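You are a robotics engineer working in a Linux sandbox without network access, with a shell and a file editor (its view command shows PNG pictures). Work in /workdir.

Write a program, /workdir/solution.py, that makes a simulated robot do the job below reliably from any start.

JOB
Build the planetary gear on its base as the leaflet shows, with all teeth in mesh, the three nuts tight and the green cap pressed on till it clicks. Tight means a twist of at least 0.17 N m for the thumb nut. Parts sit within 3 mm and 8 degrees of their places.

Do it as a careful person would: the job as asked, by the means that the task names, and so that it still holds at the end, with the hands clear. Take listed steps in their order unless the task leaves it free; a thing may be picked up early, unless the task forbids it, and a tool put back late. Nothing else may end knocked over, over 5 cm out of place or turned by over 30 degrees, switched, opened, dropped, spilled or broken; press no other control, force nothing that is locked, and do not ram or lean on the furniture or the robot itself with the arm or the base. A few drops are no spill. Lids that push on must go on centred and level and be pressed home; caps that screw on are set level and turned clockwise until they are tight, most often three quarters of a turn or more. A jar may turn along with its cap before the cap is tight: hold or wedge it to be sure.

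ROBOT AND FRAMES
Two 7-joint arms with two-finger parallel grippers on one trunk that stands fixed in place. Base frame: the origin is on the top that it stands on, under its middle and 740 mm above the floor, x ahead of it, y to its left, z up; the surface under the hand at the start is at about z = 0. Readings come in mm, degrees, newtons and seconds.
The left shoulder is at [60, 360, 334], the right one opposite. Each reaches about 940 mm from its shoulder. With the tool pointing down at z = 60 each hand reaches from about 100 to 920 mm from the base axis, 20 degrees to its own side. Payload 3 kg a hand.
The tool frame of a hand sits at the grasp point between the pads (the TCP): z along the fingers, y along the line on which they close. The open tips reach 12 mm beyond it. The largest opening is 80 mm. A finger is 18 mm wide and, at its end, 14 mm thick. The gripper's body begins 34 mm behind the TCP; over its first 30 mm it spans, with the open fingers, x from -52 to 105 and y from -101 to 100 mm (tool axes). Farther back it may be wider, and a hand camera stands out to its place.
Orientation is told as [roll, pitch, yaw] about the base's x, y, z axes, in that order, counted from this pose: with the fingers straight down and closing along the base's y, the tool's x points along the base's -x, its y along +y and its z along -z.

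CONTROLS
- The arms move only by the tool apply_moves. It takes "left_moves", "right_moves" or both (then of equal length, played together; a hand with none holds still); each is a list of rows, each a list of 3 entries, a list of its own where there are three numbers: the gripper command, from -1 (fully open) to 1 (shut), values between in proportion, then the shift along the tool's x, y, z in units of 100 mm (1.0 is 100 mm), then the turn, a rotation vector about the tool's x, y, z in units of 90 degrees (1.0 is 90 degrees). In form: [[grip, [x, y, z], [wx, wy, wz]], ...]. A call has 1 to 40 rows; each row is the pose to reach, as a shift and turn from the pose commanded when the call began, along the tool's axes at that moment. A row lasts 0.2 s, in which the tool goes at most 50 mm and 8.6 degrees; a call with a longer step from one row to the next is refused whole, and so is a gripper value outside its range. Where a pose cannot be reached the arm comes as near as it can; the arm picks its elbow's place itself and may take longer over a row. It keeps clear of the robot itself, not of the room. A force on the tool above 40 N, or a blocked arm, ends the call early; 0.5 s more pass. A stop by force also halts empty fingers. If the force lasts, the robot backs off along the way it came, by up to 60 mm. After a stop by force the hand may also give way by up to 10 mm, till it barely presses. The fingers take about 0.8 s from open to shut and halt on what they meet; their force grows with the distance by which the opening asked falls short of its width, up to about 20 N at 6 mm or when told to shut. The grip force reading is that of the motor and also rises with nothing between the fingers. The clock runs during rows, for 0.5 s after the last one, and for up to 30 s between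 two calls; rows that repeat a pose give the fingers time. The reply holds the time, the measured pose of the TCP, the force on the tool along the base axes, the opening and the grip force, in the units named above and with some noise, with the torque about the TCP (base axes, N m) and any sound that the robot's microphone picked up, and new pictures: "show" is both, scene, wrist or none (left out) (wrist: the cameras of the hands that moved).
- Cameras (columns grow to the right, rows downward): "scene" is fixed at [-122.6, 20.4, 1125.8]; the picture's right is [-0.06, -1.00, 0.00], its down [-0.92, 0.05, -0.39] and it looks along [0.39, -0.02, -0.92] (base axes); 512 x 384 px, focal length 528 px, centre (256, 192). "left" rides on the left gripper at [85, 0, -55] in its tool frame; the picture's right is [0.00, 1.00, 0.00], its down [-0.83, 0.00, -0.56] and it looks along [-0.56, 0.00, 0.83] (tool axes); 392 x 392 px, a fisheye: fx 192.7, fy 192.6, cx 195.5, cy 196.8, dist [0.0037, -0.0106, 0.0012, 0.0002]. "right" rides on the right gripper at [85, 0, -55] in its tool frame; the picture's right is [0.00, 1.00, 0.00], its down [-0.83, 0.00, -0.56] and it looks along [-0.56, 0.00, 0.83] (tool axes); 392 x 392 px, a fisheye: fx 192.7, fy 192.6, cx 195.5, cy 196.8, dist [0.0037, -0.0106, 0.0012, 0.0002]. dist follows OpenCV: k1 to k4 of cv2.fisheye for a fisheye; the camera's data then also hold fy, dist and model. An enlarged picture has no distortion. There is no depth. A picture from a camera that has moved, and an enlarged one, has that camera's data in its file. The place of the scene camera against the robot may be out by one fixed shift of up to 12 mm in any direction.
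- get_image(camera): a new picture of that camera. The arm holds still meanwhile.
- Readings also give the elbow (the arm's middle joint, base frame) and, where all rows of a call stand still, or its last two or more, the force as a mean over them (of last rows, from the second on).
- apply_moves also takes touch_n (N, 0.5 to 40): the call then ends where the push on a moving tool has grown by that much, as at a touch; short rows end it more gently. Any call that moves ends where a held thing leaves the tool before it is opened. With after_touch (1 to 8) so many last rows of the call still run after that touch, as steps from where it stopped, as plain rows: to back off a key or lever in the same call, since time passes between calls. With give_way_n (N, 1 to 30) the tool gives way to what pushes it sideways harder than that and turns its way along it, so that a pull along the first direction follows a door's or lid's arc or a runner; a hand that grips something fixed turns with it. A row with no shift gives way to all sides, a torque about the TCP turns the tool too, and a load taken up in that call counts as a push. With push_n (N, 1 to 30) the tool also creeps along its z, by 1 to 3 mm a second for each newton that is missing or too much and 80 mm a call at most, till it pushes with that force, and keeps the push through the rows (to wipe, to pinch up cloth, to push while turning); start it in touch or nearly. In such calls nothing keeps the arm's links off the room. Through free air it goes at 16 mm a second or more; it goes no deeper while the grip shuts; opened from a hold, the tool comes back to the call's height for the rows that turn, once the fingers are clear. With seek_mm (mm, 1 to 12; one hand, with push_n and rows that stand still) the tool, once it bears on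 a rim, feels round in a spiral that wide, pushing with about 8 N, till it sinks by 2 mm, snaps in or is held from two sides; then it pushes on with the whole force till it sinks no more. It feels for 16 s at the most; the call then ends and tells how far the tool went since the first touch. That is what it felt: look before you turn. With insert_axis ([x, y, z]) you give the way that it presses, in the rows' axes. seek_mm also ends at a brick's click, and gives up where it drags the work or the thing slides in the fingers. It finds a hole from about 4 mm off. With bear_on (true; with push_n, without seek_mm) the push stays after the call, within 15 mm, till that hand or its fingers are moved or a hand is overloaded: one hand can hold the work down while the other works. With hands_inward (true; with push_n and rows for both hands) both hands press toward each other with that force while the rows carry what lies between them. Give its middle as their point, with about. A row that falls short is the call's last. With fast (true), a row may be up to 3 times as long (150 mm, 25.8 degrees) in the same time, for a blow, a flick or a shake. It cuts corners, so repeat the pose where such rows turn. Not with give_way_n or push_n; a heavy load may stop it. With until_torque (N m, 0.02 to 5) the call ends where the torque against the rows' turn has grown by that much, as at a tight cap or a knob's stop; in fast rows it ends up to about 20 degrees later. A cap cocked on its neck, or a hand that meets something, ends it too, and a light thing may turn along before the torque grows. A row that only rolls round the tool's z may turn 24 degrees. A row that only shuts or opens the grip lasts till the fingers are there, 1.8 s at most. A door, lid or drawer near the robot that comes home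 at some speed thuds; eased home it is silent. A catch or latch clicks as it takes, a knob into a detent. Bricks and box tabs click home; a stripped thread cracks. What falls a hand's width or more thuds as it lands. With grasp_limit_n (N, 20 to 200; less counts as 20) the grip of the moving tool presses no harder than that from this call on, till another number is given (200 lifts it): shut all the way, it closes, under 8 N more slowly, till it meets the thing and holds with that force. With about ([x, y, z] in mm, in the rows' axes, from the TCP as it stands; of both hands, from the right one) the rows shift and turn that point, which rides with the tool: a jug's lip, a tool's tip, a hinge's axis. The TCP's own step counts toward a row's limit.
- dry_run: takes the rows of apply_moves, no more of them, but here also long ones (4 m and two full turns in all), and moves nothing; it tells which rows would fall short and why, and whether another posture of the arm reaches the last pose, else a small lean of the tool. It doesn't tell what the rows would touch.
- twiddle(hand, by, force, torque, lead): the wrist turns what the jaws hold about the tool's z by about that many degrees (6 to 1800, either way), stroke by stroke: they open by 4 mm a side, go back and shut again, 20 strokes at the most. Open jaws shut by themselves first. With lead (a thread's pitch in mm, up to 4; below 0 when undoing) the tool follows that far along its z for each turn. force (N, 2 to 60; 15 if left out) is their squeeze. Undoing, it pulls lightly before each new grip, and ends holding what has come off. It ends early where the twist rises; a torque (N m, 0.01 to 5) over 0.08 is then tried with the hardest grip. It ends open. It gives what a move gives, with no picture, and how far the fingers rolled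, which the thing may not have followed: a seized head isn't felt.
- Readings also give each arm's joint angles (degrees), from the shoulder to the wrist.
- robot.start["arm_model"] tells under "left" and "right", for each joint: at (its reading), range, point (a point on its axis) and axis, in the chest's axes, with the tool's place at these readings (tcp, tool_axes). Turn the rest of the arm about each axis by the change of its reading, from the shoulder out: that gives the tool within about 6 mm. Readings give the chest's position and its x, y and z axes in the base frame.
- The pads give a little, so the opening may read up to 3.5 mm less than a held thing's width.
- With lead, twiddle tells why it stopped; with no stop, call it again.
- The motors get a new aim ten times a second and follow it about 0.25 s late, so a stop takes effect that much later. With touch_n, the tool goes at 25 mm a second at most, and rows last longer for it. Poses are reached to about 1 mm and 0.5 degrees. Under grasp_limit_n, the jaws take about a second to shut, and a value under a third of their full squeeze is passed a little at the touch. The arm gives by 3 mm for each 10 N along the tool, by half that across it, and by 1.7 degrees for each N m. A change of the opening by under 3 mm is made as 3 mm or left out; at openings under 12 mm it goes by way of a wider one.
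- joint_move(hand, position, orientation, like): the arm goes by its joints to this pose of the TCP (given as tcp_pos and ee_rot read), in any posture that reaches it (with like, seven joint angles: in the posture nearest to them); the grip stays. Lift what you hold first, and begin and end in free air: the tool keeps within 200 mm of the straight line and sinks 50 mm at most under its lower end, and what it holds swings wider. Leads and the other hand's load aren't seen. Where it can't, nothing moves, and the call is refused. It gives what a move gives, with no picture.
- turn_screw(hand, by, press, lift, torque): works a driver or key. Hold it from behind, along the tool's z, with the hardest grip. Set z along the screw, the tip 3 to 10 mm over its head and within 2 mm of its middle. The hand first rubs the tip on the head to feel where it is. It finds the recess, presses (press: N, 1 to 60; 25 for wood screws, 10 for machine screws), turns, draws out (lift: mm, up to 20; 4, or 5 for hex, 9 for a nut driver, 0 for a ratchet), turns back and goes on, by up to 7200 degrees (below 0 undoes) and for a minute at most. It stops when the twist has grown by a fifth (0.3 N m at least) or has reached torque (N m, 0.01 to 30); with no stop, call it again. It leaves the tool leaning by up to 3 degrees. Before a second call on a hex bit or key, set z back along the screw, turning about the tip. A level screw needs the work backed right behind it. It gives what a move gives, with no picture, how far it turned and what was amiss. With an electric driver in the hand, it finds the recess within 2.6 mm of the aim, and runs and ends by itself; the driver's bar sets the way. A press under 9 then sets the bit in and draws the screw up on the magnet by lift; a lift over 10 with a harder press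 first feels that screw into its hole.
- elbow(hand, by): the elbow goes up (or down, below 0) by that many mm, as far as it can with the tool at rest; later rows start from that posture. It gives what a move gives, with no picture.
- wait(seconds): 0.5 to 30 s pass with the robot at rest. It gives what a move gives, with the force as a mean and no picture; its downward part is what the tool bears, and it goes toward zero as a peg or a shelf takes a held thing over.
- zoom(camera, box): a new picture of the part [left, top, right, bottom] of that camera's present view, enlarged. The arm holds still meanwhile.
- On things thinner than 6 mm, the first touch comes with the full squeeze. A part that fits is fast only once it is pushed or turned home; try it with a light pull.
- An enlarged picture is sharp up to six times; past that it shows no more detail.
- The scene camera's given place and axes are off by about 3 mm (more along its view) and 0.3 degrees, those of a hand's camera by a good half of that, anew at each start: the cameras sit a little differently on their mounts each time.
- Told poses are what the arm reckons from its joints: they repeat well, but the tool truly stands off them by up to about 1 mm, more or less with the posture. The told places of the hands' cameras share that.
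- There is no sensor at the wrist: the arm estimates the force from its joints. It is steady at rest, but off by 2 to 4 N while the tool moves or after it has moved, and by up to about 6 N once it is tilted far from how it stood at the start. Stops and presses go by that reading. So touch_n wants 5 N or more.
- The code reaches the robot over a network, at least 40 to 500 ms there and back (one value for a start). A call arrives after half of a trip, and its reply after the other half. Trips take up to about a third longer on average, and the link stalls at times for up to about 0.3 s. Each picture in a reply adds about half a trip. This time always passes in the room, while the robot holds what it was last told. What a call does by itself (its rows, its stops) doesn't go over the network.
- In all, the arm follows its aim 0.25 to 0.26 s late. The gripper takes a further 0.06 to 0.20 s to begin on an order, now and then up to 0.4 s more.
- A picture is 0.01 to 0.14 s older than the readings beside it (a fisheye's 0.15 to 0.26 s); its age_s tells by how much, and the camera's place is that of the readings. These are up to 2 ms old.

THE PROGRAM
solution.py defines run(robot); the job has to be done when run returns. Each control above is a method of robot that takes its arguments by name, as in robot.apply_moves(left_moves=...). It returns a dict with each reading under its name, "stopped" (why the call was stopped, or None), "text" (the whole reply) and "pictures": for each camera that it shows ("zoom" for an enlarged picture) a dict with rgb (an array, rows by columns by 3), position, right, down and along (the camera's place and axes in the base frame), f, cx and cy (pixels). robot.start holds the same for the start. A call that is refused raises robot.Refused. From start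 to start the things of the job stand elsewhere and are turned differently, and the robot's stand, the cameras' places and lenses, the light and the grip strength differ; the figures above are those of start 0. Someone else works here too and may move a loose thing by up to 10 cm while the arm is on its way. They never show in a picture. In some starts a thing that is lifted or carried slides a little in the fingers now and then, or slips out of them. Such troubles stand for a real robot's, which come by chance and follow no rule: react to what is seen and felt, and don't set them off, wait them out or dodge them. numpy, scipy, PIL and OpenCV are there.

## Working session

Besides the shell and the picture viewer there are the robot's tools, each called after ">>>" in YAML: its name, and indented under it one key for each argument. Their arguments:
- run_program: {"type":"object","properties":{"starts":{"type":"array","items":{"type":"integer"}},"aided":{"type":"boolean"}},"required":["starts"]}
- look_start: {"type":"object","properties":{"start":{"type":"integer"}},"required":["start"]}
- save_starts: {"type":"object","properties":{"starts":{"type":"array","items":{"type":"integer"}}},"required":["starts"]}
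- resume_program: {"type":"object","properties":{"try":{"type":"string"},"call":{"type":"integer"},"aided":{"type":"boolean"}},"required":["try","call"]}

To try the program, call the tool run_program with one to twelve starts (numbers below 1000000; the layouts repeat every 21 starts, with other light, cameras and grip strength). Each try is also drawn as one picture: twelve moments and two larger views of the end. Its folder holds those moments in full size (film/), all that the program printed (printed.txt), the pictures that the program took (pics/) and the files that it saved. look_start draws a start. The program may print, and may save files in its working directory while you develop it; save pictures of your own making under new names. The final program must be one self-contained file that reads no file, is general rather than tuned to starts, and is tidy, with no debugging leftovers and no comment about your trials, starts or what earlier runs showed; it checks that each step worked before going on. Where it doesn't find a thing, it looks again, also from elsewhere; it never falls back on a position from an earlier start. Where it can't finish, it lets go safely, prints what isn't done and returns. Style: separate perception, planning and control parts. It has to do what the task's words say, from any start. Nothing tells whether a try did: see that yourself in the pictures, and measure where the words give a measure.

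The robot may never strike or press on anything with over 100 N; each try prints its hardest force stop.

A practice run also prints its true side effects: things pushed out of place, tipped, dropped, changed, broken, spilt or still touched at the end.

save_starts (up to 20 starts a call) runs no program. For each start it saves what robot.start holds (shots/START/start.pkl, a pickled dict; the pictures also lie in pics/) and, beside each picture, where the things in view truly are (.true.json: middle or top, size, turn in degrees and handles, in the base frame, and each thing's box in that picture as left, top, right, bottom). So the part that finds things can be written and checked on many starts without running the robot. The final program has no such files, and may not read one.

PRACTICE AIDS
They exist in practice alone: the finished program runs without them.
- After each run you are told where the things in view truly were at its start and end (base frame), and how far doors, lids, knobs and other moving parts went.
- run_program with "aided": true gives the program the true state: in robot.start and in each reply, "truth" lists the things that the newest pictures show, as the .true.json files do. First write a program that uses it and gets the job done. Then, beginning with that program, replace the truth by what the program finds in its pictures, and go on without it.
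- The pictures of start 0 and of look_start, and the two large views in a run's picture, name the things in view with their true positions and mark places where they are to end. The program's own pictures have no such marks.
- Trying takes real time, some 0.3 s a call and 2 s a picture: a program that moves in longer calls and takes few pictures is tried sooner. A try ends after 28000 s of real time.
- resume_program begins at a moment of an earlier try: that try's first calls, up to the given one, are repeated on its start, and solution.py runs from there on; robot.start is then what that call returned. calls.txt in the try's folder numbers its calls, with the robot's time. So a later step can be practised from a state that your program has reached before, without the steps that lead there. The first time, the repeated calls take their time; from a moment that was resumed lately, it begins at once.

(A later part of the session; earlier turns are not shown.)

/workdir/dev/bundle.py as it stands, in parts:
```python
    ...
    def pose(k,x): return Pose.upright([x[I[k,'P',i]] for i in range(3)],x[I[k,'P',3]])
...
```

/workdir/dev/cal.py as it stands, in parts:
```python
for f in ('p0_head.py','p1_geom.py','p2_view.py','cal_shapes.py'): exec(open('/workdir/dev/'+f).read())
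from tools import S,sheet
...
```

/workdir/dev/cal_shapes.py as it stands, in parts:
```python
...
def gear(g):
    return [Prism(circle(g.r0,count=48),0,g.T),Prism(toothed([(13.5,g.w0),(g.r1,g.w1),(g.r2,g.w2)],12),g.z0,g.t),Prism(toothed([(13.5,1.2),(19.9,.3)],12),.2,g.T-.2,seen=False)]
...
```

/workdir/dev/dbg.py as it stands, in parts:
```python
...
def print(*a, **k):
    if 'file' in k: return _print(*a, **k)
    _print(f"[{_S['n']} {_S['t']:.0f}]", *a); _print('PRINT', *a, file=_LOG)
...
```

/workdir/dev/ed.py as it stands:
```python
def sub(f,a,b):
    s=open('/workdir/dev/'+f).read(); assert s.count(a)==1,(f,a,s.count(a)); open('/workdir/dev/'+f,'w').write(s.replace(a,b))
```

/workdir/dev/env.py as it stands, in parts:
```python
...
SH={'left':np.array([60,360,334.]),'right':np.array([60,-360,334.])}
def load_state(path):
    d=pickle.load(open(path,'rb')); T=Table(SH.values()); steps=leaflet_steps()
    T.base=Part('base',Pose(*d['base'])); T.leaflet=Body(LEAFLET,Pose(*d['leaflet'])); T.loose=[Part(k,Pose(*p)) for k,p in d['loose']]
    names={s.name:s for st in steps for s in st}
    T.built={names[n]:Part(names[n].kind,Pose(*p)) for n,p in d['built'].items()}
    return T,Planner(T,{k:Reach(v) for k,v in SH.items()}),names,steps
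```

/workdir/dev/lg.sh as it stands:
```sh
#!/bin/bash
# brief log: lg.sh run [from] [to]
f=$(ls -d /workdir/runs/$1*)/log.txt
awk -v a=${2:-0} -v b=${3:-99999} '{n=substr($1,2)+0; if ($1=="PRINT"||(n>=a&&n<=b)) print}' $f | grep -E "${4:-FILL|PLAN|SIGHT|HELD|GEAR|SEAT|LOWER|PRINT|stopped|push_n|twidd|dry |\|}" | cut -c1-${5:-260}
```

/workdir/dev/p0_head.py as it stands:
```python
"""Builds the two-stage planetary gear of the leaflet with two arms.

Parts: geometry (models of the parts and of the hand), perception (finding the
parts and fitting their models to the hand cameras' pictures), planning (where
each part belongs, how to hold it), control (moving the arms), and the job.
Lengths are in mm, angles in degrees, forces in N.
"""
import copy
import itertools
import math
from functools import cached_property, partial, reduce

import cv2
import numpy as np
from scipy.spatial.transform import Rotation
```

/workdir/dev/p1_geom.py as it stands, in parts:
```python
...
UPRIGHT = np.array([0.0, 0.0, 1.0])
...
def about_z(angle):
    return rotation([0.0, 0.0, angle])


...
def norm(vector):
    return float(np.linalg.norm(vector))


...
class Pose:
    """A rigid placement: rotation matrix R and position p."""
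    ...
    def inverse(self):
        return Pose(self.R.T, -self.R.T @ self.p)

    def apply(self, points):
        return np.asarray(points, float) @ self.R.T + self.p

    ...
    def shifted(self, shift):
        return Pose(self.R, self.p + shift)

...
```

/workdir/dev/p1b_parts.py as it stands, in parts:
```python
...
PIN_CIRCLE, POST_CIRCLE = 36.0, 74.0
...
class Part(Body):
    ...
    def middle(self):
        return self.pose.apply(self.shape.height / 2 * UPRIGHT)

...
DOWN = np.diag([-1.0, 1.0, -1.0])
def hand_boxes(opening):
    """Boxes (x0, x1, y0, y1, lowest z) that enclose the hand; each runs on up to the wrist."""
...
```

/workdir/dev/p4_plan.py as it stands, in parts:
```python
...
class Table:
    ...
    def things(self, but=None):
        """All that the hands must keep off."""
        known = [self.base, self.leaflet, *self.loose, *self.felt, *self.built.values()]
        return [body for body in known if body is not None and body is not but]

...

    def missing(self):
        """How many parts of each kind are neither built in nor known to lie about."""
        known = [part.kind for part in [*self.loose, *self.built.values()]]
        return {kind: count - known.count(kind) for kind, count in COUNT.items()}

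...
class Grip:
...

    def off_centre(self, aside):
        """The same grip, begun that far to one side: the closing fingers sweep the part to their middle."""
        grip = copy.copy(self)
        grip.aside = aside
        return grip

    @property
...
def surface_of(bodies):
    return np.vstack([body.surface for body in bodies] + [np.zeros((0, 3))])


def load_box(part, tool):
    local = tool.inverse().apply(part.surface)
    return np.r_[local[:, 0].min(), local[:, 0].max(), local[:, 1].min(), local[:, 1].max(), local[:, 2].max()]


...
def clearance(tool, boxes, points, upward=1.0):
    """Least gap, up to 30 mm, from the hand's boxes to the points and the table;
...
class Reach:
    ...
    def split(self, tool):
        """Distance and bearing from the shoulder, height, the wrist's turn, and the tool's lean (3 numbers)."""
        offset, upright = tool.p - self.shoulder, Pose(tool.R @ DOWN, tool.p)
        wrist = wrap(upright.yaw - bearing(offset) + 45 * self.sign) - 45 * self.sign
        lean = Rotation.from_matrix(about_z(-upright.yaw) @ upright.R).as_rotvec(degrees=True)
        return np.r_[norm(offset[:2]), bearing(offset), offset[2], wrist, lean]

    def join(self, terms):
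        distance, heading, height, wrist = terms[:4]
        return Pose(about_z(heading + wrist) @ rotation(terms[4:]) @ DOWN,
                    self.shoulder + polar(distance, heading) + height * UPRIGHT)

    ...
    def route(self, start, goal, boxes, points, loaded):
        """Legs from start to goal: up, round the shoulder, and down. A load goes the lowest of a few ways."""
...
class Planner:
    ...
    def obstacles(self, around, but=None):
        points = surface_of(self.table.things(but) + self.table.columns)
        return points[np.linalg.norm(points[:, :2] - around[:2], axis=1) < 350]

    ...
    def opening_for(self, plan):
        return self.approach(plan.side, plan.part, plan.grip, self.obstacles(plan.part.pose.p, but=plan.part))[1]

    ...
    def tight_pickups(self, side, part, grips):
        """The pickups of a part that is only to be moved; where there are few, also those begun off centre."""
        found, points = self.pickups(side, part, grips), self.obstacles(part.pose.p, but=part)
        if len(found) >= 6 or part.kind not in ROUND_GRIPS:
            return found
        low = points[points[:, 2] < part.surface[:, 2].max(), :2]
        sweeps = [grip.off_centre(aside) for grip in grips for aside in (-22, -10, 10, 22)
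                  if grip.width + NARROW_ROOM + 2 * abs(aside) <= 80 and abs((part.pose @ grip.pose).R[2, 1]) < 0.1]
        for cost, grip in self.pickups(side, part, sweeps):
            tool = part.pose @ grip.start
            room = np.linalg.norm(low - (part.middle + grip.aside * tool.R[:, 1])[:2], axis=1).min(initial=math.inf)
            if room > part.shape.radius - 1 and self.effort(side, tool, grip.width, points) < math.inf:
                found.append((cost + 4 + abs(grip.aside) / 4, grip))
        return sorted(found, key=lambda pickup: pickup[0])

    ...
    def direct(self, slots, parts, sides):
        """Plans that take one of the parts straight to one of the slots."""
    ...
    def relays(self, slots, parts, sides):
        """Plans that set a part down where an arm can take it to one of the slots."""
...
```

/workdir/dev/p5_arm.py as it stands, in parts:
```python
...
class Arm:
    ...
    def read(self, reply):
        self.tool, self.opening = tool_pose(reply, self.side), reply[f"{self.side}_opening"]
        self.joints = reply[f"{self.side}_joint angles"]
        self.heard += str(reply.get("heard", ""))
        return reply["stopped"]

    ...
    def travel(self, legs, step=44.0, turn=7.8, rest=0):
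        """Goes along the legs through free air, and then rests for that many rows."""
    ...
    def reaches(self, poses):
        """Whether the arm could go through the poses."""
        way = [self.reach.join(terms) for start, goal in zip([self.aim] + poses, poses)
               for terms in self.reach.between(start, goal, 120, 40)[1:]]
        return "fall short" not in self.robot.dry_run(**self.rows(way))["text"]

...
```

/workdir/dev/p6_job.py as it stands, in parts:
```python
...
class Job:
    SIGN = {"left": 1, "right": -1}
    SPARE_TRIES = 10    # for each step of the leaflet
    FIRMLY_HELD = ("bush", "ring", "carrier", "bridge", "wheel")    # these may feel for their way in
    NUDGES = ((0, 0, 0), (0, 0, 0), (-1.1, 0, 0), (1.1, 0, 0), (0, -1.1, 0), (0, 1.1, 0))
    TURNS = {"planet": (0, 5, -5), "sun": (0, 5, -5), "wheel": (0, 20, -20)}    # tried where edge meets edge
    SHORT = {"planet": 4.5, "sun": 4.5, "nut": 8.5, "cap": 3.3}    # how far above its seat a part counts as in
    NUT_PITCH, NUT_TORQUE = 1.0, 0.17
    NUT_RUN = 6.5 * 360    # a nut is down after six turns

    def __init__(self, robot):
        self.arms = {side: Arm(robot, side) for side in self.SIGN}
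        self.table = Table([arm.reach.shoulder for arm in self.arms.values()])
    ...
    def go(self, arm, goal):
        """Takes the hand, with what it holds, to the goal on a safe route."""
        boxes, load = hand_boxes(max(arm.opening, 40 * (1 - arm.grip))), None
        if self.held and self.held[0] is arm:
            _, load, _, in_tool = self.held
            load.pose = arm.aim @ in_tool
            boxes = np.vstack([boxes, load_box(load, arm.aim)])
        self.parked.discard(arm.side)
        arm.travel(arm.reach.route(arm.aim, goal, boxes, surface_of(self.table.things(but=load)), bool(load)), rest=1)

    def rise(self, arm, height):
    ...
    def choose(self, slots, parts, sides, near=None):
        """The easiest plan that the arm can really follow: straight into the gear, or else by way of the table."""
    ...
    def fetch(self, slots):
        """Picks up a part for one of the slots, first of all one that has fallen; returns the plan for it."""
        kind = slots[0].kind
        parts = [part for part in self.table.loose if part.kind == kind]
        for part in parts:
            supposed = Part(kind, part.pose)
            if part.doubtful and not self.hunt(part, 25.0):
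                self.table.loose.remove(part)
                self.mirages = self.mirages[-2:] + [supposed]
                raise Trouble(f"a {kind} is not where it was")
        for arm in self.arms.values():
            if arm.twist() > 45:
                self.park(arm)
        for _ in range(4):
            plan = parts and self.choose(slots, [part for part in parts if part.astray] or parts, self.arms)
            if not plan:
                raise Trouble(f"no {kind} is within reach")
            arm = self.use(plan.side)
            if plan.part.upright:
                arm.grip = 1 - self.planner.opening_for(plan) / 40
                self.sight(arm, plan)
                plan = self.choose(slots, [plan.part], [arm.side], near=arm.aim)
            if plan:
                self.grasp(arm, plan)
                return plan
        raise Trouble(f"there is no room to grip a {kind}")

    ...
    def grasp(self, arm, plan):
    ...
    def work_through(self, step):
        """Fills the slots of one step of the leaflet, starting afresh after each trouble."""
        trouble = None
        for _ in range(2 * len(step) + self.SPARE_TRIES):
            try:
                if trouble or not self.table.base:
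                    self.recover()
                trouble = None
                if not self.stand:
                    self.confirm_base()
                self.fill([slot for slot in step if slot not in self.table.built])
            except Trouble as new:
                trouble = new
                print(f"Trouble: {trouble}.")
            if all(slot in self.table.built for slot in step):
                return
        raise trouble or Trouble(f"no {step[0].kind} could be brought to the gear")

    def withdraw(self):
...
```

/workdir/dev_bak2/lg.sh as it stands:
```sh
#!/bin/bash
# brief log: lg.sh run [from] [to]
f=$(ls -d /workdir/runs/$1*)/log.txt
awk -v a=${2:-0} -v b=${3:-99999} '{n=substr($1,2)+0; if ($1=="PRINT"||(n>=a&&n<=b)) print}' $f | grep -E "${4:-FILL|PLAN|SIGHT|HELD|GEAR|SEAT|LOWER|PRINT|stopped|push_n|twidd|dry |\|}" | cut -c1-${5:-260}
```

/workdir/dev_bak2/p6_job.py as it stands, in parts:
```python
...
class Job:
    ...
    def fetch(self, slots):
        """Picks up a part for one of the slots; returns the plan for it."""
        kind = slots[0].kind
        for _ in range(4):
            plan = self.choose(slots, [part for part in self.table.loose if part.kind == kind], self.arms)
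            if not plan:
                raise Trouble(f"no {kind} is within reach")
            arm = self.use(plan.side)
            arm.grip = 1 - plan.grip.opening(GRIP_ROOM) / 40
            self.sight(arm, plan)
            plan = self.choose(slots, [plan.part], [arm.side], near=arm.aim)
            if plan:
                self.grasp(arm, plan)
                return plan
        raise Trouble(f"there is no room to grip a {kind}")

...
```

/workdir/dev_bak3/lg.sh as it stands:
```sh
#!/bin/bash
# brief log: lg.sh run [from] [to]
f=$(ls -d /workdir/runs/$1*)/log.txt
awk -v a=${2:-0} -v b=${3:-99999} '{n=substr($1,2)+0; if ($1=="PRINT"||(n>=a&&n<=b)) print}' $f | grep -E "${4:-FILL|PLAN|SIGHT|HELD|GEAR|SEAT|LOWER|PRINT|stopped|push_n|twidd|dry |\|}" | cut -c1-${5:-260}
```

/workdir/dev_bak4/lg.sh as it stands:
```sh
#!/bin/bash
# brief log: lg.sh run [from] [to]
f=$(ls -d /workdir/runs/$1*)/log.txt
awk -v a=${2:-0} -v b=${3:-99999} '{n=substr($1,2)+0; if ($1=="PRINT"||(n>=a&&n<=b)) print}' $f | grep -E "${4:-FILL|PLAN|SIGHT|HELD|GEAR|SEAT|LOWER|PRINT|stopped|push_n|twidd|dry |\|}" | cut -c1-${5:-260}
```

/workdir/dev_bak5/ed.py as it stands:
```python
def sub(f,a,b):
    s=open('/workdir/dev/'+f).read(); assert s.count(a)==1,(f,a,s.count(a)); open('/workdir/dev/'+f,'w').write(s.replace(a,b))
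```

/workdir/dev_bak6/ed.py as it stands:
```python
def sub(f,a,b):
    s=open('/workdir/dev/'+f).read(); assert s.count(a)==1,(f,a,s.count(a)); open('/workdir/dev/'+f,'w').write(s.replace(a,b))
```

```bash
cd /workdir/dev; cat > /tmp/t_n.py <<'EOF'
exec(open('/workdir/dev/env.py').read())
def show(ps,n=3):
    for p in ps[:n]: print('   ',p.side,f'cost {p.cost:.1f} lean {p.grip.lean} aside {p.grip.aside} yaw {Pose(p.grasp.R@DOWN,p.grasp.p).yaw:.0f}',p.grasp.p,p.release.p,P.opening_for(p), 'clear',round(clearance(p.grasp,hand_boxes(P.opening_for(p)),P.obstacles(p.part.pose.p,but=p.part),4.0),1))
for f in ('024_start77/S0523','020_start215/S0612'):
    T,P,names,steps=load_state(f'/workdir/runs/{f}.pkl'); parts=[p for p in T.loose if p.kind=='nut']
    print(f,T.base.pose.p,T.base.pose.yaw,[p.pose.p for p in parts],[s.name for s in T.built][-4:])
    slots=[names[n] for n in ('nut a','nut b','nut c') if names[n] not in T.built]
    for part in parts:
        print(' nut at',part.pose.p,'local',T.base.pose.inverse().apply(part.pose.p))
        p0=part.pose
        for d in ((0,0),(1.5,0),(-1.5,0),(0,1.5),(0,-1.5)):
            part.pose=p0.shifted([*d,0]); t=time.time()
            di=P.direct(slots,[part],SH); re=P.relays(slots,[part],SH); print('  ',d,'direct',len(di),'relays',len(re),round(time.time()-t,1)); show(di or re,2)
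        part.pose=p0
EOF
python3 /tmp/t_n.py; ./lg.sh 024_start77 500 600 "" 200 | head -40
```

```text
024_start77/S0523 [294.36 -10.53   2.27] 0.046409424507791626 [array([405.2 ,  11.95,   0.  ])] ['sun 2', 'bridge', 'nut a', 'nut c']
 nut at [405.2   11.95   0.  ] local [110.86  22.38  -2.27]
   (0, 0) direct 0 relays 0 3.5
   (1.5, 0) direct 0 relays 40 5.2
    left cost 16.8 lean 12 aside 10 yaw 0 [406.56  21.95  18.61] [419.86 109.45  18.61] 59.5 clear 3.9
    left cost 16.9 lean 12 aside 10 yaw 0 [406.56  21.95  18.61] [439.86  69.45  18.61] 59.5 clear 3.9
   (-1.5, 0) direct 0 relays 0 3.5
   (0, 1.5) direct 0 relays 0 3.4
   (0, -1.5) direct 0 relays 0 3.4
020_start215/S0612 [294.71  -9.47   2.25] 0.1461366268923797 [array([407.17, -15.98,   0.  ])] ['sun 2', 'bridge', 'nut a', 'nut c']
 nut at [407.17 -15.98   0.  ] local [112.44  -6.79  -2.25]
   (0, 0) direct 0 relays 40 5.6
    right cost 19.8 lean 12 aside -22 yaw 0 [407.03 -37.98  18.61] [ 419.86 -149.44   18.61] 80.0 clear 3.8
    right cost 19.8 lean 12 aside -22 yaw 0 [407.03 -37.98  18.61] [ 439.86 -129.44   18.61] 80.0 clear 3.8
   (1.5, 0) direct 0 relays 40 5.0
    right cost 18.0 lean 12 aside -22 yaw 0 [408.53 -37.98  18.61] [439.86 -89.45  18.61] 80.0 clear 5.3
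    right cost 18.0 lean 12 aside -22 yaw 0 [408.53 -37.98  18.61] [ 439.86 -109.44   18.61] 80.0 clear 5.3
   (-1.5, 0) direct 0 relays 0 3.3
   (0, 1.5) direct 0 relays 40 5.6
    right cost 19.8 lean 12 aside -22 yaw 0 [407.03 -36.48  18.61] [ 419.86 -149.44   18.61] 80.0 clear 3.8
    right cost 19.8 lean 12 aside -22 yaw 0 [407.03 -36.48  18.61] [ 439.86 -129.44   18.61] 80.0 clear 3.8
   (0, -1.5) direct 0 relays 40 5.6
    right cost 19.8 lean 12 aside -22 yaw 0 [407.03 -39.48  18.61] [ 419.86 -149.44   18.61] 80.0 clear 3.8
    right cost 19.8 lean 12 aside -22 yaw 0 [407.03 -39.48  18.61] [ 439.86 -129.44   18.61] 80.0 clear 3.8
[500 766]   apply r 8 {'touch_n': 5.0} [257.7, -74.5, 103.8] [0.1, 0.3, 39.8] F [-0.3, 0.8, 0.8] T [-0.14, -0.07, -0.07] o 23.6 q [36, -3, 20, 165, 4, 18, 13] stopped in row 8 (right hand): the force 
[500 766] LOWER short 7.06 off [ 0.2  -0.07  7.06]
[520 849]   apply r 18 {'until_torque': 0.17} [257.8, -73.7, 97.8] [0.2, -0.2, 106.5] F [1.5, 0.0, 0.2] T [-0.03, 0.16, -0.39] o 24.0 q [29, -1, 27, 165, 3, 16, -54] stopped in row 4 (right hand): the
[521 849] GEAR cpu 0.5 base 0.82 [294.34 -10.46   2.27] yaw 0.05 tilt 0.10 moved [ 0.06 -0.06  0.02]
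[521 849]        carrier 1 0.12 (1.2,2.4) -1.7 | ring 1 0.76 (0.5,0.1) 0.2 | p1b 0.79 (1.3,-0.1) 0.1 | sun 1 0.43 (1.0,-0.9) -0.6 | ring 2 0.77 (0.8,0.4) -0.2 | p2b 0.79 (1.7,1.1) 1.2 | bridge 0.95 (0
[523 852] === FILL ['nut b'] WALL 35.5 cpu 76
[523 852] PLAN none
PRINT Trouble: no nut is within reach.
[528 868] === FILL ['nut b'] WALL 36.8 cpu 89
[531 889] PLAN relay nut left cost 17.9 lean 12 tilt 0>0 [405.98  21.33  18.61] [484. -44.  19.  44.] -> [419.86 109.45  18.61] [439. -35.  19.  45.]
[533 892] SIGHT nut support 0.97 [405.72  12.26   0.  ] yaw -0.0 tilt 0.0 moved [-0.4   0.93  0.  ]
[533 892] PLAN none
[533 892] PLAN none
PRINT Trouble: no nut is within reach.
[538 910] === FILL ['nut b'] WALL 38.5 cpu 111
[538 910] PLAN none
PRINT Trouble: no nut is within reach.
[542 921] === FILL ['nut b'] WALL 38.9 cpu 121
[542 921] PLAN none
PRINT Trouble: no nut is within reach.
[546 931] === FILL ['nut b'] WALL 39.3 cpu 131
[546 931] PLAN none
PRINT Trouble: no nut is within reach.
[550 944] === FILL ['nut b'] WALL 39.7 cpu 142
[550 944] PLAN none
PRINT Trouble: no nut is within reach.
[554 956] === FILL ['nut b'] WALL 40.1 cpu 151
[554 956] PLAN none
PRINT Trouble: no nut is within reach.
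[558 968] === FILL ['nut b'] WALL 40.4 cpu 161
[558 968] PLAN none
PRINT Trouble: no nut is within reach.
[562 979] === FILL ['nut b'] WALL 40.8 cpu 171
[562 979] PLAN none
PRINT Trouble: no nut is within reach.
[566 991] === FILL ['nut b'] WALL 41.2 cpu 180
[566 991] PLAN none
PRINT Trouble: no nut is within reach.
[570 1002] === FILL ['nut b'] WALL 41.6 cpu 190
[570 1002] PLAN none
```

```bash
cd /workdir/dev; cat > /tmp/e2.py <<'EOF'
from ed import sub
sub('p4_plan.py','''    def off_centre(self, aside):
        """The same grip, begun that far to one side: the closing fingers sweep the part to their middle."""
        grip = copy.copy(self)
        grip.aside = aside
        return grip
''','''    def off_centre(self, aside, shift):
        """The same grip, with as much of the level shift as lies along the pads, and begun that far to one side:
        the closing fingers sweep the part to their middle."""
        grip, along = copy.copy(self), np.cross(self.pose.R[:, 1], UPRIGHT)
        grip.pose, grip.aside = self.pose.shifted(along * (along @ shift) * (abs(self.lean) < 15)), aside
        return grip
''')
sub('p4_plan.py','''        sweeps = [grip.off_centre(aside) for grip in grips for aside in (-22, -10, 10, 22)
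''','''        nearest = min(part.pose.inverse().apply(points) * [1, 1, 0], key=norm, default=np.zeros(3))
        away = -4.0 * part.upright * nearest / max(norm(nearest), 1.0)
        sweeps = [grip.off_centre(aside, away) for grip in grips for aside in (-22, -10, 0, 10, 22)
''')
EOF
PYTHONPATH=. python3 /tmp/e2.py; python3 /tmp/t_n.py
```

```text
024_start77/S0523 [294.36 -10.53   2.27] 0.046409424507791626 [array([405.2 ,  11.95,   0.  ])] ['sun 2', 'bridge', 'nut a', 'nut c']
 nut at [405.2   11.95   0.  ] local [110.86  22.38  -2.27]
   (0, 0) direct 0 relays 42 5.4
    left cost 14.4 lean 12 aside 10 yaw 0 [408.99  21.95  18.61] [423.72 110.16  18.61] 59.5 clear 6.3
    left cost 14.4 lean 12 aside 10 yaw 0 [408.99  21.95  18.61] [403.71 130.2   18.61] 59.5 clear 6.3
   (1.5, 0) direct 0 relays 40 4.8
    left cost 13.8 lean 12 aside 10 yaw 0 [410.5   21.95  18.61] [443.76  69.98  18.61] 59.5 clear 7.7
    left cost 14.0 lean 12 aside 10 yaw 0 [410.5   21.95  18.61] [443.78  49.86  18.61] 59.5 clear 7.7
   (-1.5, 0) direct 0 relays 40 5.6
    left cost 15.6 lean 12 aside 10 yaw 0 [407.47  21.95  18.61] [423.7  110.16  18.61] 59.5 clear 4.8
    left cost 15.7 lean 12 aside 10 yaw 0 [407.47  21.95  18.61] [403.69 130.21  18.61] 59.5 clear 4.8
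   (0, 1.5) direct 0 relays 42 5.2
    left cost 14.5 lean 12 aside 10 yaw 0 [408.88  23.45  18.61] [423.62 110.13  18.61] 59.5 clear 6.1
    left cost 14.6 lean 12 aside 10 yaw 0 [408.88  23.45  18.61] [443.64  69.97  18.61] 59.5 clear 6.1
   (0, -1.5) direct 0 relays 40 5.6
    left cost 14.4 lean 12 aside 10 yaw 0 [409.05  20.45  18.61] [423.78 110.18  18.61] 59.5 clear 6.3
    left cost 14.4 lean 12 aside 10 yaw 0 [409.05  20.45  18.61] [403.77 130.22  18.61] 59.5 clear 6.3
020_start215/S0612 [294.71  -9.47   2.25] 0.1461366268923797 [array([407.17, -15.98,   0.  ])] ['sun 2', 'bridge', 'nut a', 'nut c']
 nut at [407.17 -15.98   0.  ] local [112.44  -6.79  -2.25]
   (0, 0) direct 0 relays 40 5.1
    right cost 16.9 lean 12 aside -22 yaw 0 [410.93 -37.98  18.61] [443.71 -90.08  18.61] 80.0 clear 6.9
    right cost 17.1 lean 12 aside -22 yaw 0 [410.93 -37.98  18.61] [443.73 -69.95  18.61] 80.0 clear 6.9
   (1.5, 0) direct 0 relays 40 5.1
    right cost 16.1 lean 12 aside -10 yaw 10 [414.2  -25.16  18.61] [443.85 -89.42  18.61] 59.5 clear 4.2
    right cost 16.4 lean 12 aside -10 yaw 10 [414.2  -25.16  18.61] [443.84 -49.16  18.61] 59.5 clear 4.2
   (-1.5, 0) direct 0 relays 40 6.2
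    right cost 17.3 lean 12 aside -22 yaw 0 [409.4  -37.98  18.61] [ 443.59 -150.49   18.61] 80.0 clear 6.1
    right cost 17.3 lean 12 aside -22 yaw 0 [409.4  -37.98  18.61] [ 423.61 -150.41   18.61] 80.0 clear 6.1
   (0, 1.5) direct 0 relays 42 5.3
    right cost 17.3 lean 12 aside -22 yaw 0 [410.82 -36.48  18.61] [443.6  -90.07  18.61] 80.0 clear 6.3
    right cost 17.5 lean 12 aside -22 yaw 0 [410.82 -36.48  18.61] [443.62 -69.95  18.61] 80.0 clear 6.3
   (0, -1.5) direct 0 relays 40 6.1
    right cost 16.5 lean 12 aside -22 yaw 0 [411.   -39.48  18.61] [ 443.68 -150.5    18.61] 80.0 clear 7.6
    right cost 16.5 lean 12 aside -22 yaw 0 [411.   -39.48  18.61] [ 423.71 -150.42   18.61] 80.0 clear 7.6
```

```bash
cd /workdir/dev; ./lg.sh 024_start35 0 2000 "FILL|PLAN|PRINT|stopped|HELD" 230 | sed -n '/bridge/,$p' | head -30
```

```text
[501 1000] === FILL ['bridge'] WALL 37.9 cpu 105
[503 1000] PLAN bridge right cost 5.6 lean 0.0 tilt 0>0 [ 433.82 -361.17   21.  ] [374.  -0.  21.  60.] -> [277.46 -39.33  85.15] [387.  56.  85.   4.]
[508 1007] PLAN bridge right cost 5.6 lean 0.0 tilt 0>0 [ 435.63 -361.88   21.  ] [376.  -0.  21.  62.] -> [277.46 -39.33  85.15] [387.  56.  85.   4.]
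[513 1021]   apply r 15  [337.9, -163.9, 114.2] [-0.2, 0.6, 60.4] F [0.6, 0.2, -2.3] T [0.04, 0.23, -0.16] o 0.0 q [15, -6, 22, 167, 6, 20, -29] stopped in row 12 (right hand): the force on the tool passed its limit at 45 N (the r
PRINT Trouble: the right arm was stopped: stopped in row 12 (right hand): the force on the tool passed its limit at 45 N (the readings are from after the stop); the commanded pose is now the measured one.
[528 1079] === FILL ['bridge'] WALL 41.8 cpu 147
PRINT Trouble: a bridge is not where it was.
[577 1297] === FILL ['bridge'] WALL 50.5 cpu 312
PRINT Trouble: a bridge is not where it was.
[616 1511] === FILL ['bridge'] WALL 59.2 cpu 463
PRINT Trouble: a bridge is not where it was.
[655 1723] === FILL ['bridge'] WALL 66.8 cpu 612
PRINT Trouble: a bridge is not where it was.
[694 1935] === FILL ['bridge'] WALL 72.7 cpu 748
PRINT Trouble: no bridge is within reach.
[702 1986] === FILL ['bridge'] WALL 73.3 cpu 755
PRINT Trouble: a bridge is not where it was.
[750 2226] === FILL ['bridge'] WALL 80.9 cpu 947
PRINT Trouble: a bridge is not where it was.
[789 2406] === FILL ['bridge'] WALL 86.8 cpu 1045
PRINT Trouble: a bridge is not where it was.
[828 2591] === FILL ['bridge'] WALL 91.3 cpu 1145
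PRINT Trouble: a bridge is not where it was.
[867 2778] === FILL ['bridge'] WALL 97.0 cpu 1253
PRINT Trouble: no bridge is within reach.
[874 2828] === FILL ['bridge'] WALL 97.7 cpu 1259
PRINT Trouble: a bridge is not where it was.
PRINT Not done: stopped because a bridge is not where it was; not built in: bridge, nut a, nut b, nut c, wheel, cap.
```

```bash
cd /workdir/dev; cat > /tmp/e3.py <<'EOF'
from ed import sub
sub('p4_plan.py','''    def missing(self):''','''    def first_of(self, parts):
        """Those of the loose parts that must go first: fallen ones, or else ones that reach in as far as the gear."""
        def in_the_way(part):
            return np.linalg.norm((part.surface - self.base.pose.p)[:, :2], axis=1).min() < POST_CIRCLE + 13

        return [part for part in parts if part.astray] or list(filter(in_the_way, parts)) or parts

    def missing(self):''')
sub('p6_job.py','''self.choose(slots, [part for part in parts if part.astray] or parts, self.arms)''','''self.choose(slots, self.table.first_of(parts), self.arms)''')
sub('p6_job.py','''"""Picks up a part for one of the slots, first of all one that has fallen; returns the plan for it."""''','''"""Picks up a part for one of the slots; returns the plan for it."""''')
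sub('p6_job.py','''        """Takes the hand, with what it holds, to the goal on a safe route."""
        boxes, load = hand_boxes(max(arm.opening, 40 * (1 - arm.grip))), None
        if self.held and self.held[0] is arm:
            _, load, _, in_tool = self.held
            load.pose = arm.aim @ in_tool
            boxes = np.vstack([boxes, load_box(load, arm.aim)])
        self.parked.discard(arm.side)
        arm.travel(arm.reach.route(arm.aim, goal, boxes, surface_of(self.table.things(but=load)), bool(load)), rest=1)
''','''        """Takes the hand, with what it holds, to the goal on a safe route. A large part may sag on the way."""
        boxes, load, sag = hand_boxes(max(arm.opening, 40 * (1 - arm.grip))), None, 0.0
        if self.held and self.held[0] is arm:
            _, load, _, in_tool = self.held
            load.pose = arm.aim @ in_tool
            boxes, sag = np.vstack([boxes, load_box(load, arm.aim)]), 25.0 * (load.shape.radius > 60)
        self.parked.discard(arm.side)
        points = surface_of(self.table.things(but=load)) + sag * UPRIGHT
        arm.travel(arm.reach.route(arm.aim, goal, boxes, points, bool(load)), rest=1)
''')
sub('p6_job.py','''    SPARE_TRIES = 10    # for each step of the leaflet
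''','''    SPARE_TRIES = 10    # for each step of the leaflet
    PATIENCE = 4        # how often the same trouble may come with no part built in meanwhile
''')
sub('p6_job.py','''        trouble = None
        for _ in range(2 * len(step)''','''        trouble, history = None, Counter()
        for _ in range(2 * len(step)''')
sub('p6_job.py','''                print(f"Trouble: {trouble}.")
''','''                print(f"Trouble: {trouble}.")
                history[str(trouble), len(self.table.built)] += 1
                if max(history.values()) == self.PATIENCE:
                    break
''')
sub('p0_head.py','''import math
''','''import math
from collections import Counter
''')
EOF
PYTHONPATH=. python3 /tmp/e3.py; ls ../runs/024_start89/S*.pkl | head -5; ls ../runs/024_start75/S*.pkl | head -40; ls ../runs/024_start96/S*.pkl | tail -14; ./lg.sh 024_start96 0 2000 "FILL|PLAN|PRINT" 200 | tail -22 | head -12
```

```text
../runs/024_start89/S0010.pkl
../runs/024_start89/S0035.pkl
../runs/024_start89/S0057.pkl
../runs/024_start89/S0111.pkl
../runs/024_start89/S0178.pkl
../runs/024_start75/S0029.pkl
../runs/024_start75/S0052.pkl
../runs/024_start75/S0077.pkl
../runs/024_start75/S0104.pkl
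../runs/024_start75/S0132.pkl
../runs/024_start75/S0160.pkl
../runs/024_start75/S0188.pkl
../runs/024_start75/S0220.pkl
../runs/024_start75/S0255.pkl
../runs/024_start75/S0307.pkl
../runs/024_start75/S0360.pkl
../runs/024_start75/S0412.pkl
../runs/024_start75/S0452.pkl
../runs/024_start75/S0476.pkl
../runs/024_start96/S0262.pkl
../runs/024_start96/S0288.pkl
../runs/024_start96/S0317.pkl
../runs/024_start96/S0335.pkl
../runs/024_start96/S0360.pkl
../runs/024_start96/S0378.pkl
../runs/024_start96/S0405.pkl
../runs/024_start96/S0424.pkl
../runs/024_start96/S0447.pkl
../runs/024_start96/S0473.pkl
../runs/024_start96/S0516.pkl
../runs/024_start96/S0560.pkl
../runs/024_start96/S0579.pkl
../runs/024_start96/S0622.pkl
[565 1086] PLAN relay nut left cost 4.9 lean 0.0 tilt 0>0 [366.13 332.74  17.  ] [307.  -5.  17.  25.] -> [460.    90.89  17.  ] [482. -34.  17.  25.]
[570 1091] PLAN relay nut left cost 4.9 lean 0.0 tilt 0>0 [366.26 333.1   17.  ] [307.  -5.  17.  25.] -> [460.    90.89  17.  ] [482. -34.  17.  25.]
[579 1108] === FILL ['nut b'] WALL 50.6 cpu 139
[584 1117] PLAN nut b right cost 11.4 lean 0.0 tilt 0>0 [460.    90.89  17.  ] [603.  48.  17. -37.] -> [257.18 254.57  96.35] [646.  72.  96. -12.]
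[589 1123] PLAN nut b right cost 11.4 lean 0.0 tilt 0>0 [460.06  91.13  17.  ] [603.  48.  17. -37.] -> [257.18 254.57  96.35] [646.  72.  96. -12.]
[622 1228] === FILL ['wheel'] WALL 54.3 cpu 142
PRINT Trouble: the right arm was stopped: fell short.
PRINT Trouble: the right arm was stopped: fell short.
PRINT Trouble: the right arm was stopped: fell short.
PRINT Trouble: the right arm was stopped: fell short.
PRINT Trouble: the right arm was stopped: fell short.
PRINT Trouble: the right arm was stopped: fell short.
```

```bash
cd /workdir/dev; cat > /tmp/t_q.py <<'EOF'
exec(open('/workdir/dev/env.py').read())
def show(ps,n=3):
    for p in ps[:n]: print('   ',p.side,f'cost {p.cost:.1f} lean {p.grip.lean}',p.part.pose.p,p.grasp.p,P.reaches[p.side].split(p.grasp)[:4].round(),p.release.p,P.reaches[p.side].split(p.release)[:4].round())
for f,slot in (('024_start89/S0057','ring 1'),('024_start96/S0579','nut b')):
    T,P,names,steps=load_state(f'/workdir/runs/{f}.pkl'); kind=names[slot].kind; parts=[p for p in T.loose if p.kind==kind]
    print(f,[p.pose.p for p in parts],'first',[p.pose.p for p in T.first_of(parts)])
    for find in (P.direct,P.relays):
        ps=find([names[slot]],T.first_of(parts),SH); print(' ',find.__name__,len(ps)); show(ps)
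import glob
for f in sorted(glob.glob('/workdir/runs/024_start75/S*.pkl')):
    T,P,names,steps=load_state(f)
    if len(T.built) in (2,8):
        slot='ring 1' if len(T.built)==2 else 'ring 2'; parts=[p for p in T.loose if p.kind=='ring']
        print(f,slot,[p.pose.p for p in parts])
        for find in (P.direct,P.relays):
            ps=find([names[slot]],T.first_of(parts),SH); print(' ',find.__name__,len(ps)); show(ps)
EOF
python3 /tmp/t_q.py; ./lg.sh 024_start96 619 630 "" 260 | head -24
```

```text
024_start89/S0057 [array([ 229.31, -151.49,    0.  ]), array([198.6 ,  95.17,   0.  ])] first [array([198.6 ,  95.17,   0.  ])]
  direct 10
    right cost 9.9 lean 0 [198.6   95.17   0.  ] [232.55 143.67  27.  ] [532.  71.  27.  74.] [348.33  15.32  40.97] [473.  52.  41.  63.]
    right cost 10.3 lean 0 [198.6   95.17   0.  ] [173.58  41.52  27.  ] [417.  74.  27.  81.] [246.39 -44.01  40.97] [367.  59.  41.  66.]
    right cost 10.8 lean 0 [198.6   95.17   0.  ] [173.58  41.52  27.  ] [417.  74.  27.  81.] [289.4   49.07  40.97] [469.  61.  41. -56.]
  relays 24
    left cost 4.3 lean 0 [198.6   95.17   0.  ] [173.58  41.52  27.  ] [338. -70.  27.  45.] [490.71 479.56  27.  ] [447.  16.  27.  43.]
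    left cost 4.3 lean 0 [198.6   95.17   0.  ] [173.58  41.52  27.  ] [338. -70.  27.  45.] [489.24 457.25  27.  ] [440.  13.  27.  44.]
    left cost 5.3 lean 0 [198.6   95.17   0.  ] [164.64  46.68  27.  ] [330. -72.  27.  37.] [484.63 471.22  27.  ] [439.  15.  27.  34.]
024_start96/S0579 [array([460.  ,  90.89,   0.  ])] first [array([460.  ,  90.89,   0.  ])]
  direct 21
    right cost 11.3 lean 0.0 [460.    90.89   0.  ] [460.    90.89  17.  ] [603.  48.  17. -37.] [257.18 254.57  96.35] [645.  72.  96. -12.]
    right cost 11.3 lean 0.0 [460.    90.89   0.  ] [460.    90.89  17.  ] [603.  48.  17. -37.] [257.18 254.57  96.35] [645.  72.  96. -22.]
    right cost 11.3 lean 0.0 [460.    90.89   0.  ] [460.    90.89  17.  ] [603.  48.  17. -37.] [257.18 254.57  96.35] [645.  72.  96.  -2.]
  relays 45
    left cost 2.9 lean 0.0 [460.    90.89   0.  ] [460.    90.89  17.  ] [482. -34.  17.  25.] [460.    90.89  17.  ] [482. -34.  17.  25.]
    left cost 2.9 lean 0.0 [460.    90.89   0.  ] [460.    90.89  17.  ] [482. -34.  17.  35.] [440.    90.89  17.  ] [466. -35.  17.  35.]
    left cost 3.0 lean 0.0 [460.    90.89   0.  ] [460.    90.89  17.  ] [482. -34.  17.  35.] [460.    90.89  17.  ] [482. -34.  17.  35.]
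/workdir/runs/024_start75/S0077.pkl ring 1 [array([233.01, 374.36,   0.  ]), array([161.49, -26.9 ,   0.  ])]
  direct 8
    left cost 8.6 lean 0 [161.49 -26.9    0.  ] [212.76 -56.5   27.  ] [444. -70.  27. -50.] [347.81 165.44  41.09] [347. -34.  41. -81.]
    right cost 10.1 lean 0 [161.49 -26.9    0.  ] [217.12  -6.65  27.  ] [387.  66.  27.  44.] [288.97 131.53  41.09] [542.  65.  41. -70.]
    right cost 11.2 lean 0 [161.49 -26.9    0.  ] [217.12  -6.65  27.  ] [387.  66.  27.  44.] [347.85 215.47  41.09] [643.  63.  41.  52.]
  relays 24
    right cost 2.2 lean 0 [161.49 -26.9    0.  ] [212.76 -56.5   27.  ] [340.  63.  27.  -3.] [ 395.24 -368.51   27.  ] [335.  -1.  27.  -3.]
    right cost 2.2 lean 0 [161.49 -26.9    0.  ] [212.76 -56.5   27.  ] [340.  63.  27.  -3.] [ 391.83 -388.14   27.  ] [333.  -5.  27.  -3.]
    right cost 2.4 lean 0 [161.49 -26.9    0.  ] [206.84 -64.95  27.  ] [330.  64.  27. -14.] [ 385.07 -366.79   27.  ] [325.  -1.  27. -13.]
/workdir/runs/024_start75/S0476.pkl ring 2 [array([233.  , 373.25,   0.  ])]
  direct 0
  relays 27
    left cost 10.7 lean 30 [233.   373.25   0.  ] [244.14 431.7   20.39] [198.  21.  20. -26.] [313.38 663.1   20.39] [395.  50.  20. -18.]
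    left cost 10.7 lean 30 [233.   373.25   0.  ] [244.14 431.7   20.39] [198.  21.  20. -26.] [315.59 644.15  20.39] [382.  48.  20. -18.]
    left cost 10.7 lean 30 [233.   373.25   0.  ] [244.14 431.7   20.39] [198.  21.  20. -26.] [291.43 662.08  20.39] [381.  53.  20. -18.]
PRINT Trouble: the left arm was stopped: stopped in row 14 (left hand): the held thing left the tool; the commanded pose is now the measured one.
[619 1225]   apply r 18 {'until_torque': 0.17} [258.2, 256.0, 97.6] [0.5, 0.0, 82.8] F [0.1, 2.0, 1.4] T [-0.16, 0.23, -0.23] o 23.5 q [30, 49, 48, 102, -45, 51, 16] stopped in row 5 (right hand): the torque grew by the amount asked; the commanded pose is now 
[620 1225] GEAR cpu 0.4 base 0.89 [294.26 190.13   2.38] yaw 0.65 tilt 0.08 moved [-0.67 -0.12  0.13]
[620 1225]        ring 1 0.64 (0.9,0.1) -0.6 | ring 2 0.85 (0.9,-0.4) -0.6 | bridge 0.99 (1.1,-0.0) 0.0
[622 1228] === FILL ['wheel'] WALL 54.3 cpu 142
PRINT Trouble: the right arm was stopped: fell short.
PRINT Trouble: the right arm was stopped: fell short.
PRINT Trouble: the right arm was stopped: fell short.
PRINT Trouble: the right arm was stopped: fell short.
PRINT Trouble: the right arm was stopped: fell short.
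PRINT Trouble: the right arm was stopped: fell short.
PRINT Trouble: the right arm was stopped: fell short.
PRINT Trouble: the right arm was stopped: fell short.
PRINT Trouble: the right arm was stopped: fell short.
PRINT Trouble: the right arm was stopped: fell short.
PRINT Trouble: the right arm was stopped: fell short.
PRINT Trouble: the right arm was stopped: fell short.
PRINT Trouble while withdrawing: the right arm was stopped: fell short.
PRINT Trouble while withdrawing: the right arm was stopped: fell short.
PRINT Trouble while withdrawing: the right arm was stopped: fell short.
PRINT Not done: stopped because the right arm was stopped: fell short; not built in: wheel, cap.
```

```bash
cd /workdir/dev; grep -n "" ../runs/024_start96/calls.txt | sed -n 620,632p | cut -c1-330; grep -n "\[62[1-9]" ../runs/024_start96/log.txt | cut -c1-420 | head -12; cat > /tmp/t_r.py <<'EOF'
exec(open('/workdir/dev/env.py').read())
T,P,names,steps=load_state('/workdir/runs/024_start96/S0622.pkl')
R=P.reaches['right']
for yaw in (82,20,140):
    start=Pose(about_z(yaw)@DOWN,[258,256,125.]); t=R.split(start); t[:3]=min(t[0],600),-max(-t[1],-58),200
    legs=R.route(start,R.join(t),hand_boxes(32),surface_of(T.things()),False)
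    print(yaw,[p.p.round() for l in legs for p in l])
EOF
python3 /tmp/t_r.py
```

```text
620:620 1225.0 s zoom
621:621 1226.6 s apply_moves
622:622 1228.0 s apply_moves
623:623 1230.1 s apply_moves
624:624 1231.1 s apply_moves
625:625 1232.1 s apply_moves
626:626 1233.1 s apply_moves
627:627 1234.1 s apply_moves
628:628 1235.1 s apply_moves
629:629 1236.1 s apply_moves
630:630 1237.2 s apply_moves
631:631 1238.2 s apply_moves
632:632 1239.2 s apply_moves
723:[621 1227]   apply r 1  [258.2, 255.9, 97.5] [0.5, 0.1, 83.0] F [1.5, 0.7, 1.1] T [-0.12, 0.28, -0.01] o 31.5 q [30, 49, 48, 102, -45, 51, 16]  
724:[622 1228]   apply r 4  [258.2, 255.8, 125.2] [0.5, 0.0, 83.0] F [0.0, 1.5, -1.8] T [-0.17, 0.0, 0.14] o 31.5 q [28, 46, 50, 102, -43, 53, 15]  
725:[622 1228] === FILL ['wheel'] WALL 54.3 cpu 142
726:[623 1230]   apply r 8  [258.4, 255.8, 189.5] [0.5, 0.1, 83.0] F [0.6, 0.1, 1.1] T [-0.07, 0.13, 0.02] o 31.5 q [26, 40, 54, 102, -38, 58, 12]  right hand out of reach, approached as far as the arm can: row 7 (row 7: the arm would meet the other arm; short by 10.0 mm and 0.0 degrees)
728:[624 1231]   apply r 4  [258.4, 255.7, 190.5] [0.5, 0.1, 83.0] F [1.6, 0.6, 0.1] T [-0.15, 0.17, 0.05] o 31.5 q [26, 40, 55, 102, -38, 58, 12]  right hand out of reach, approached as far as the arm can: row 2 (row 2: the arm would meet the other arm; short by 7.0 mm and 0.0 degrees)
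730:[625 1232]   apply r 4  [258.3, 255.7, 190.5] [0.5, 0.1, 83.0] F [1.6, 0.6, 0.1] T [-0.14, 0.17, 0.04] o 31.5 q [26, 40, 55, 102, -38, 58, 12]  right hand out of reach, approached as far as the arm can: row 2 (row 2: the arm would meet the other arm; short by 7.0 mm and 0.0 degrees)
732:[626 1233]   apply r 4  [258.3, 255.7, 190.5] [0.5, 0.1, 83.0] F [1.6, 0.5, 0.1] T [-0.14, 0.18, 0.05] o 31.5 q [26, 40, 55, 102, -38, 58, 12]  right hand out of reach, approached as far as the arm can: row 2 (row 2: the arm would meet the other arm; short by 7.0 mm and 0.0 degrees)
734:[627 1234]   apply r 4  [258.4, 255.7, 190.5] [0.5, 0.1, 83.0] F [1.6, 0.6, 0.1] T [-0.14, 0.18, 0.04] o 31.5 q [26, 40, 55, 102, -38, 58, 12]  right hand out of reach, approached as far as the arm can: row 2 (row 2: the arm would meet the other arm; short by 7.0 mm and 0.0 degrees)
736:[628 1235]   apply r 4  [258.4, 255.7, 190.5] [0.5, 0.1, 83.0] F [1.6, 0.5, 0.1] T [-0.13, 0.17, 0.04] o 31.5 q [26, 40, 55, 102, -38, 58, 12]  right hand out of reach, approached as far as the arm can: row 2 (row 2: the arm would meet the other arm; short by 7.0 mm and 0.0 degrees)
738:[629 1236]   apply r 4  [258.4, 255.7, 190.5] [0.5, 0.1, 83.0] F [1.6, 0.5, 0.1] T [-0.14, 0.18, 0.04] o 31.5 q [26, 40, 55, 102, -38, 58, 12]  right hand out of reach, approached as far as the arm can: row 2 (row 2: the arm would meet the other arm; short by 7.0 mm and 0.0 degrees)
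82 [array([258., 256., 133.]), array([273., 245., 142.]), array([288., 234., 150.]), array([302., 223., 158.]), array([316., 211., 167.]), array([329., 199., 175.]), array([342., 187., 183.]), array([355., 175., 192.]), array([366., 162., 200.]), array([378., 149., 200.]), array([378., 149., 200.])]
20 [array([258., 256., 133.]), array([273., 245., 142.]), array([288., 234., 150.]), array([302., 223., 158.]), array([316., 211., 167.]), array([329., 199., 175.]), array([342., 187., 183.]), array([355., 175., 192.]), array([366., 162., 200.]), array([378., 149., 200.]), array([378., 149., 200.])]
140 [array([258., 256., 133.]), array([273., 245., 142.]), array([288., 234., 150.]), array([302., 223., 158.]), array([316., 211., 167.]), array([329., 199., 175.]), array([342., 187., 183.]), array([355., 175., 192.]), array([366., 162., 200.]), array([378., 149., 200.]), array([378., 149., 200.])]
```

```bash
cd /workdir/dev; (timeout 200 python3 mock.py 12 14 3 > /tmp/m1.txt 2>&1 &) ; timeout 200 python3 mock.py 5 8 --slip 0.15 --tumble 0.5 > /tmp/m2.txt 2>&1; sleep 5; tail -20 /tmp/m1.txt /tmp/m2.txt | cut -c1-220
```

```text
tail: option used in invalid context -- 2
```

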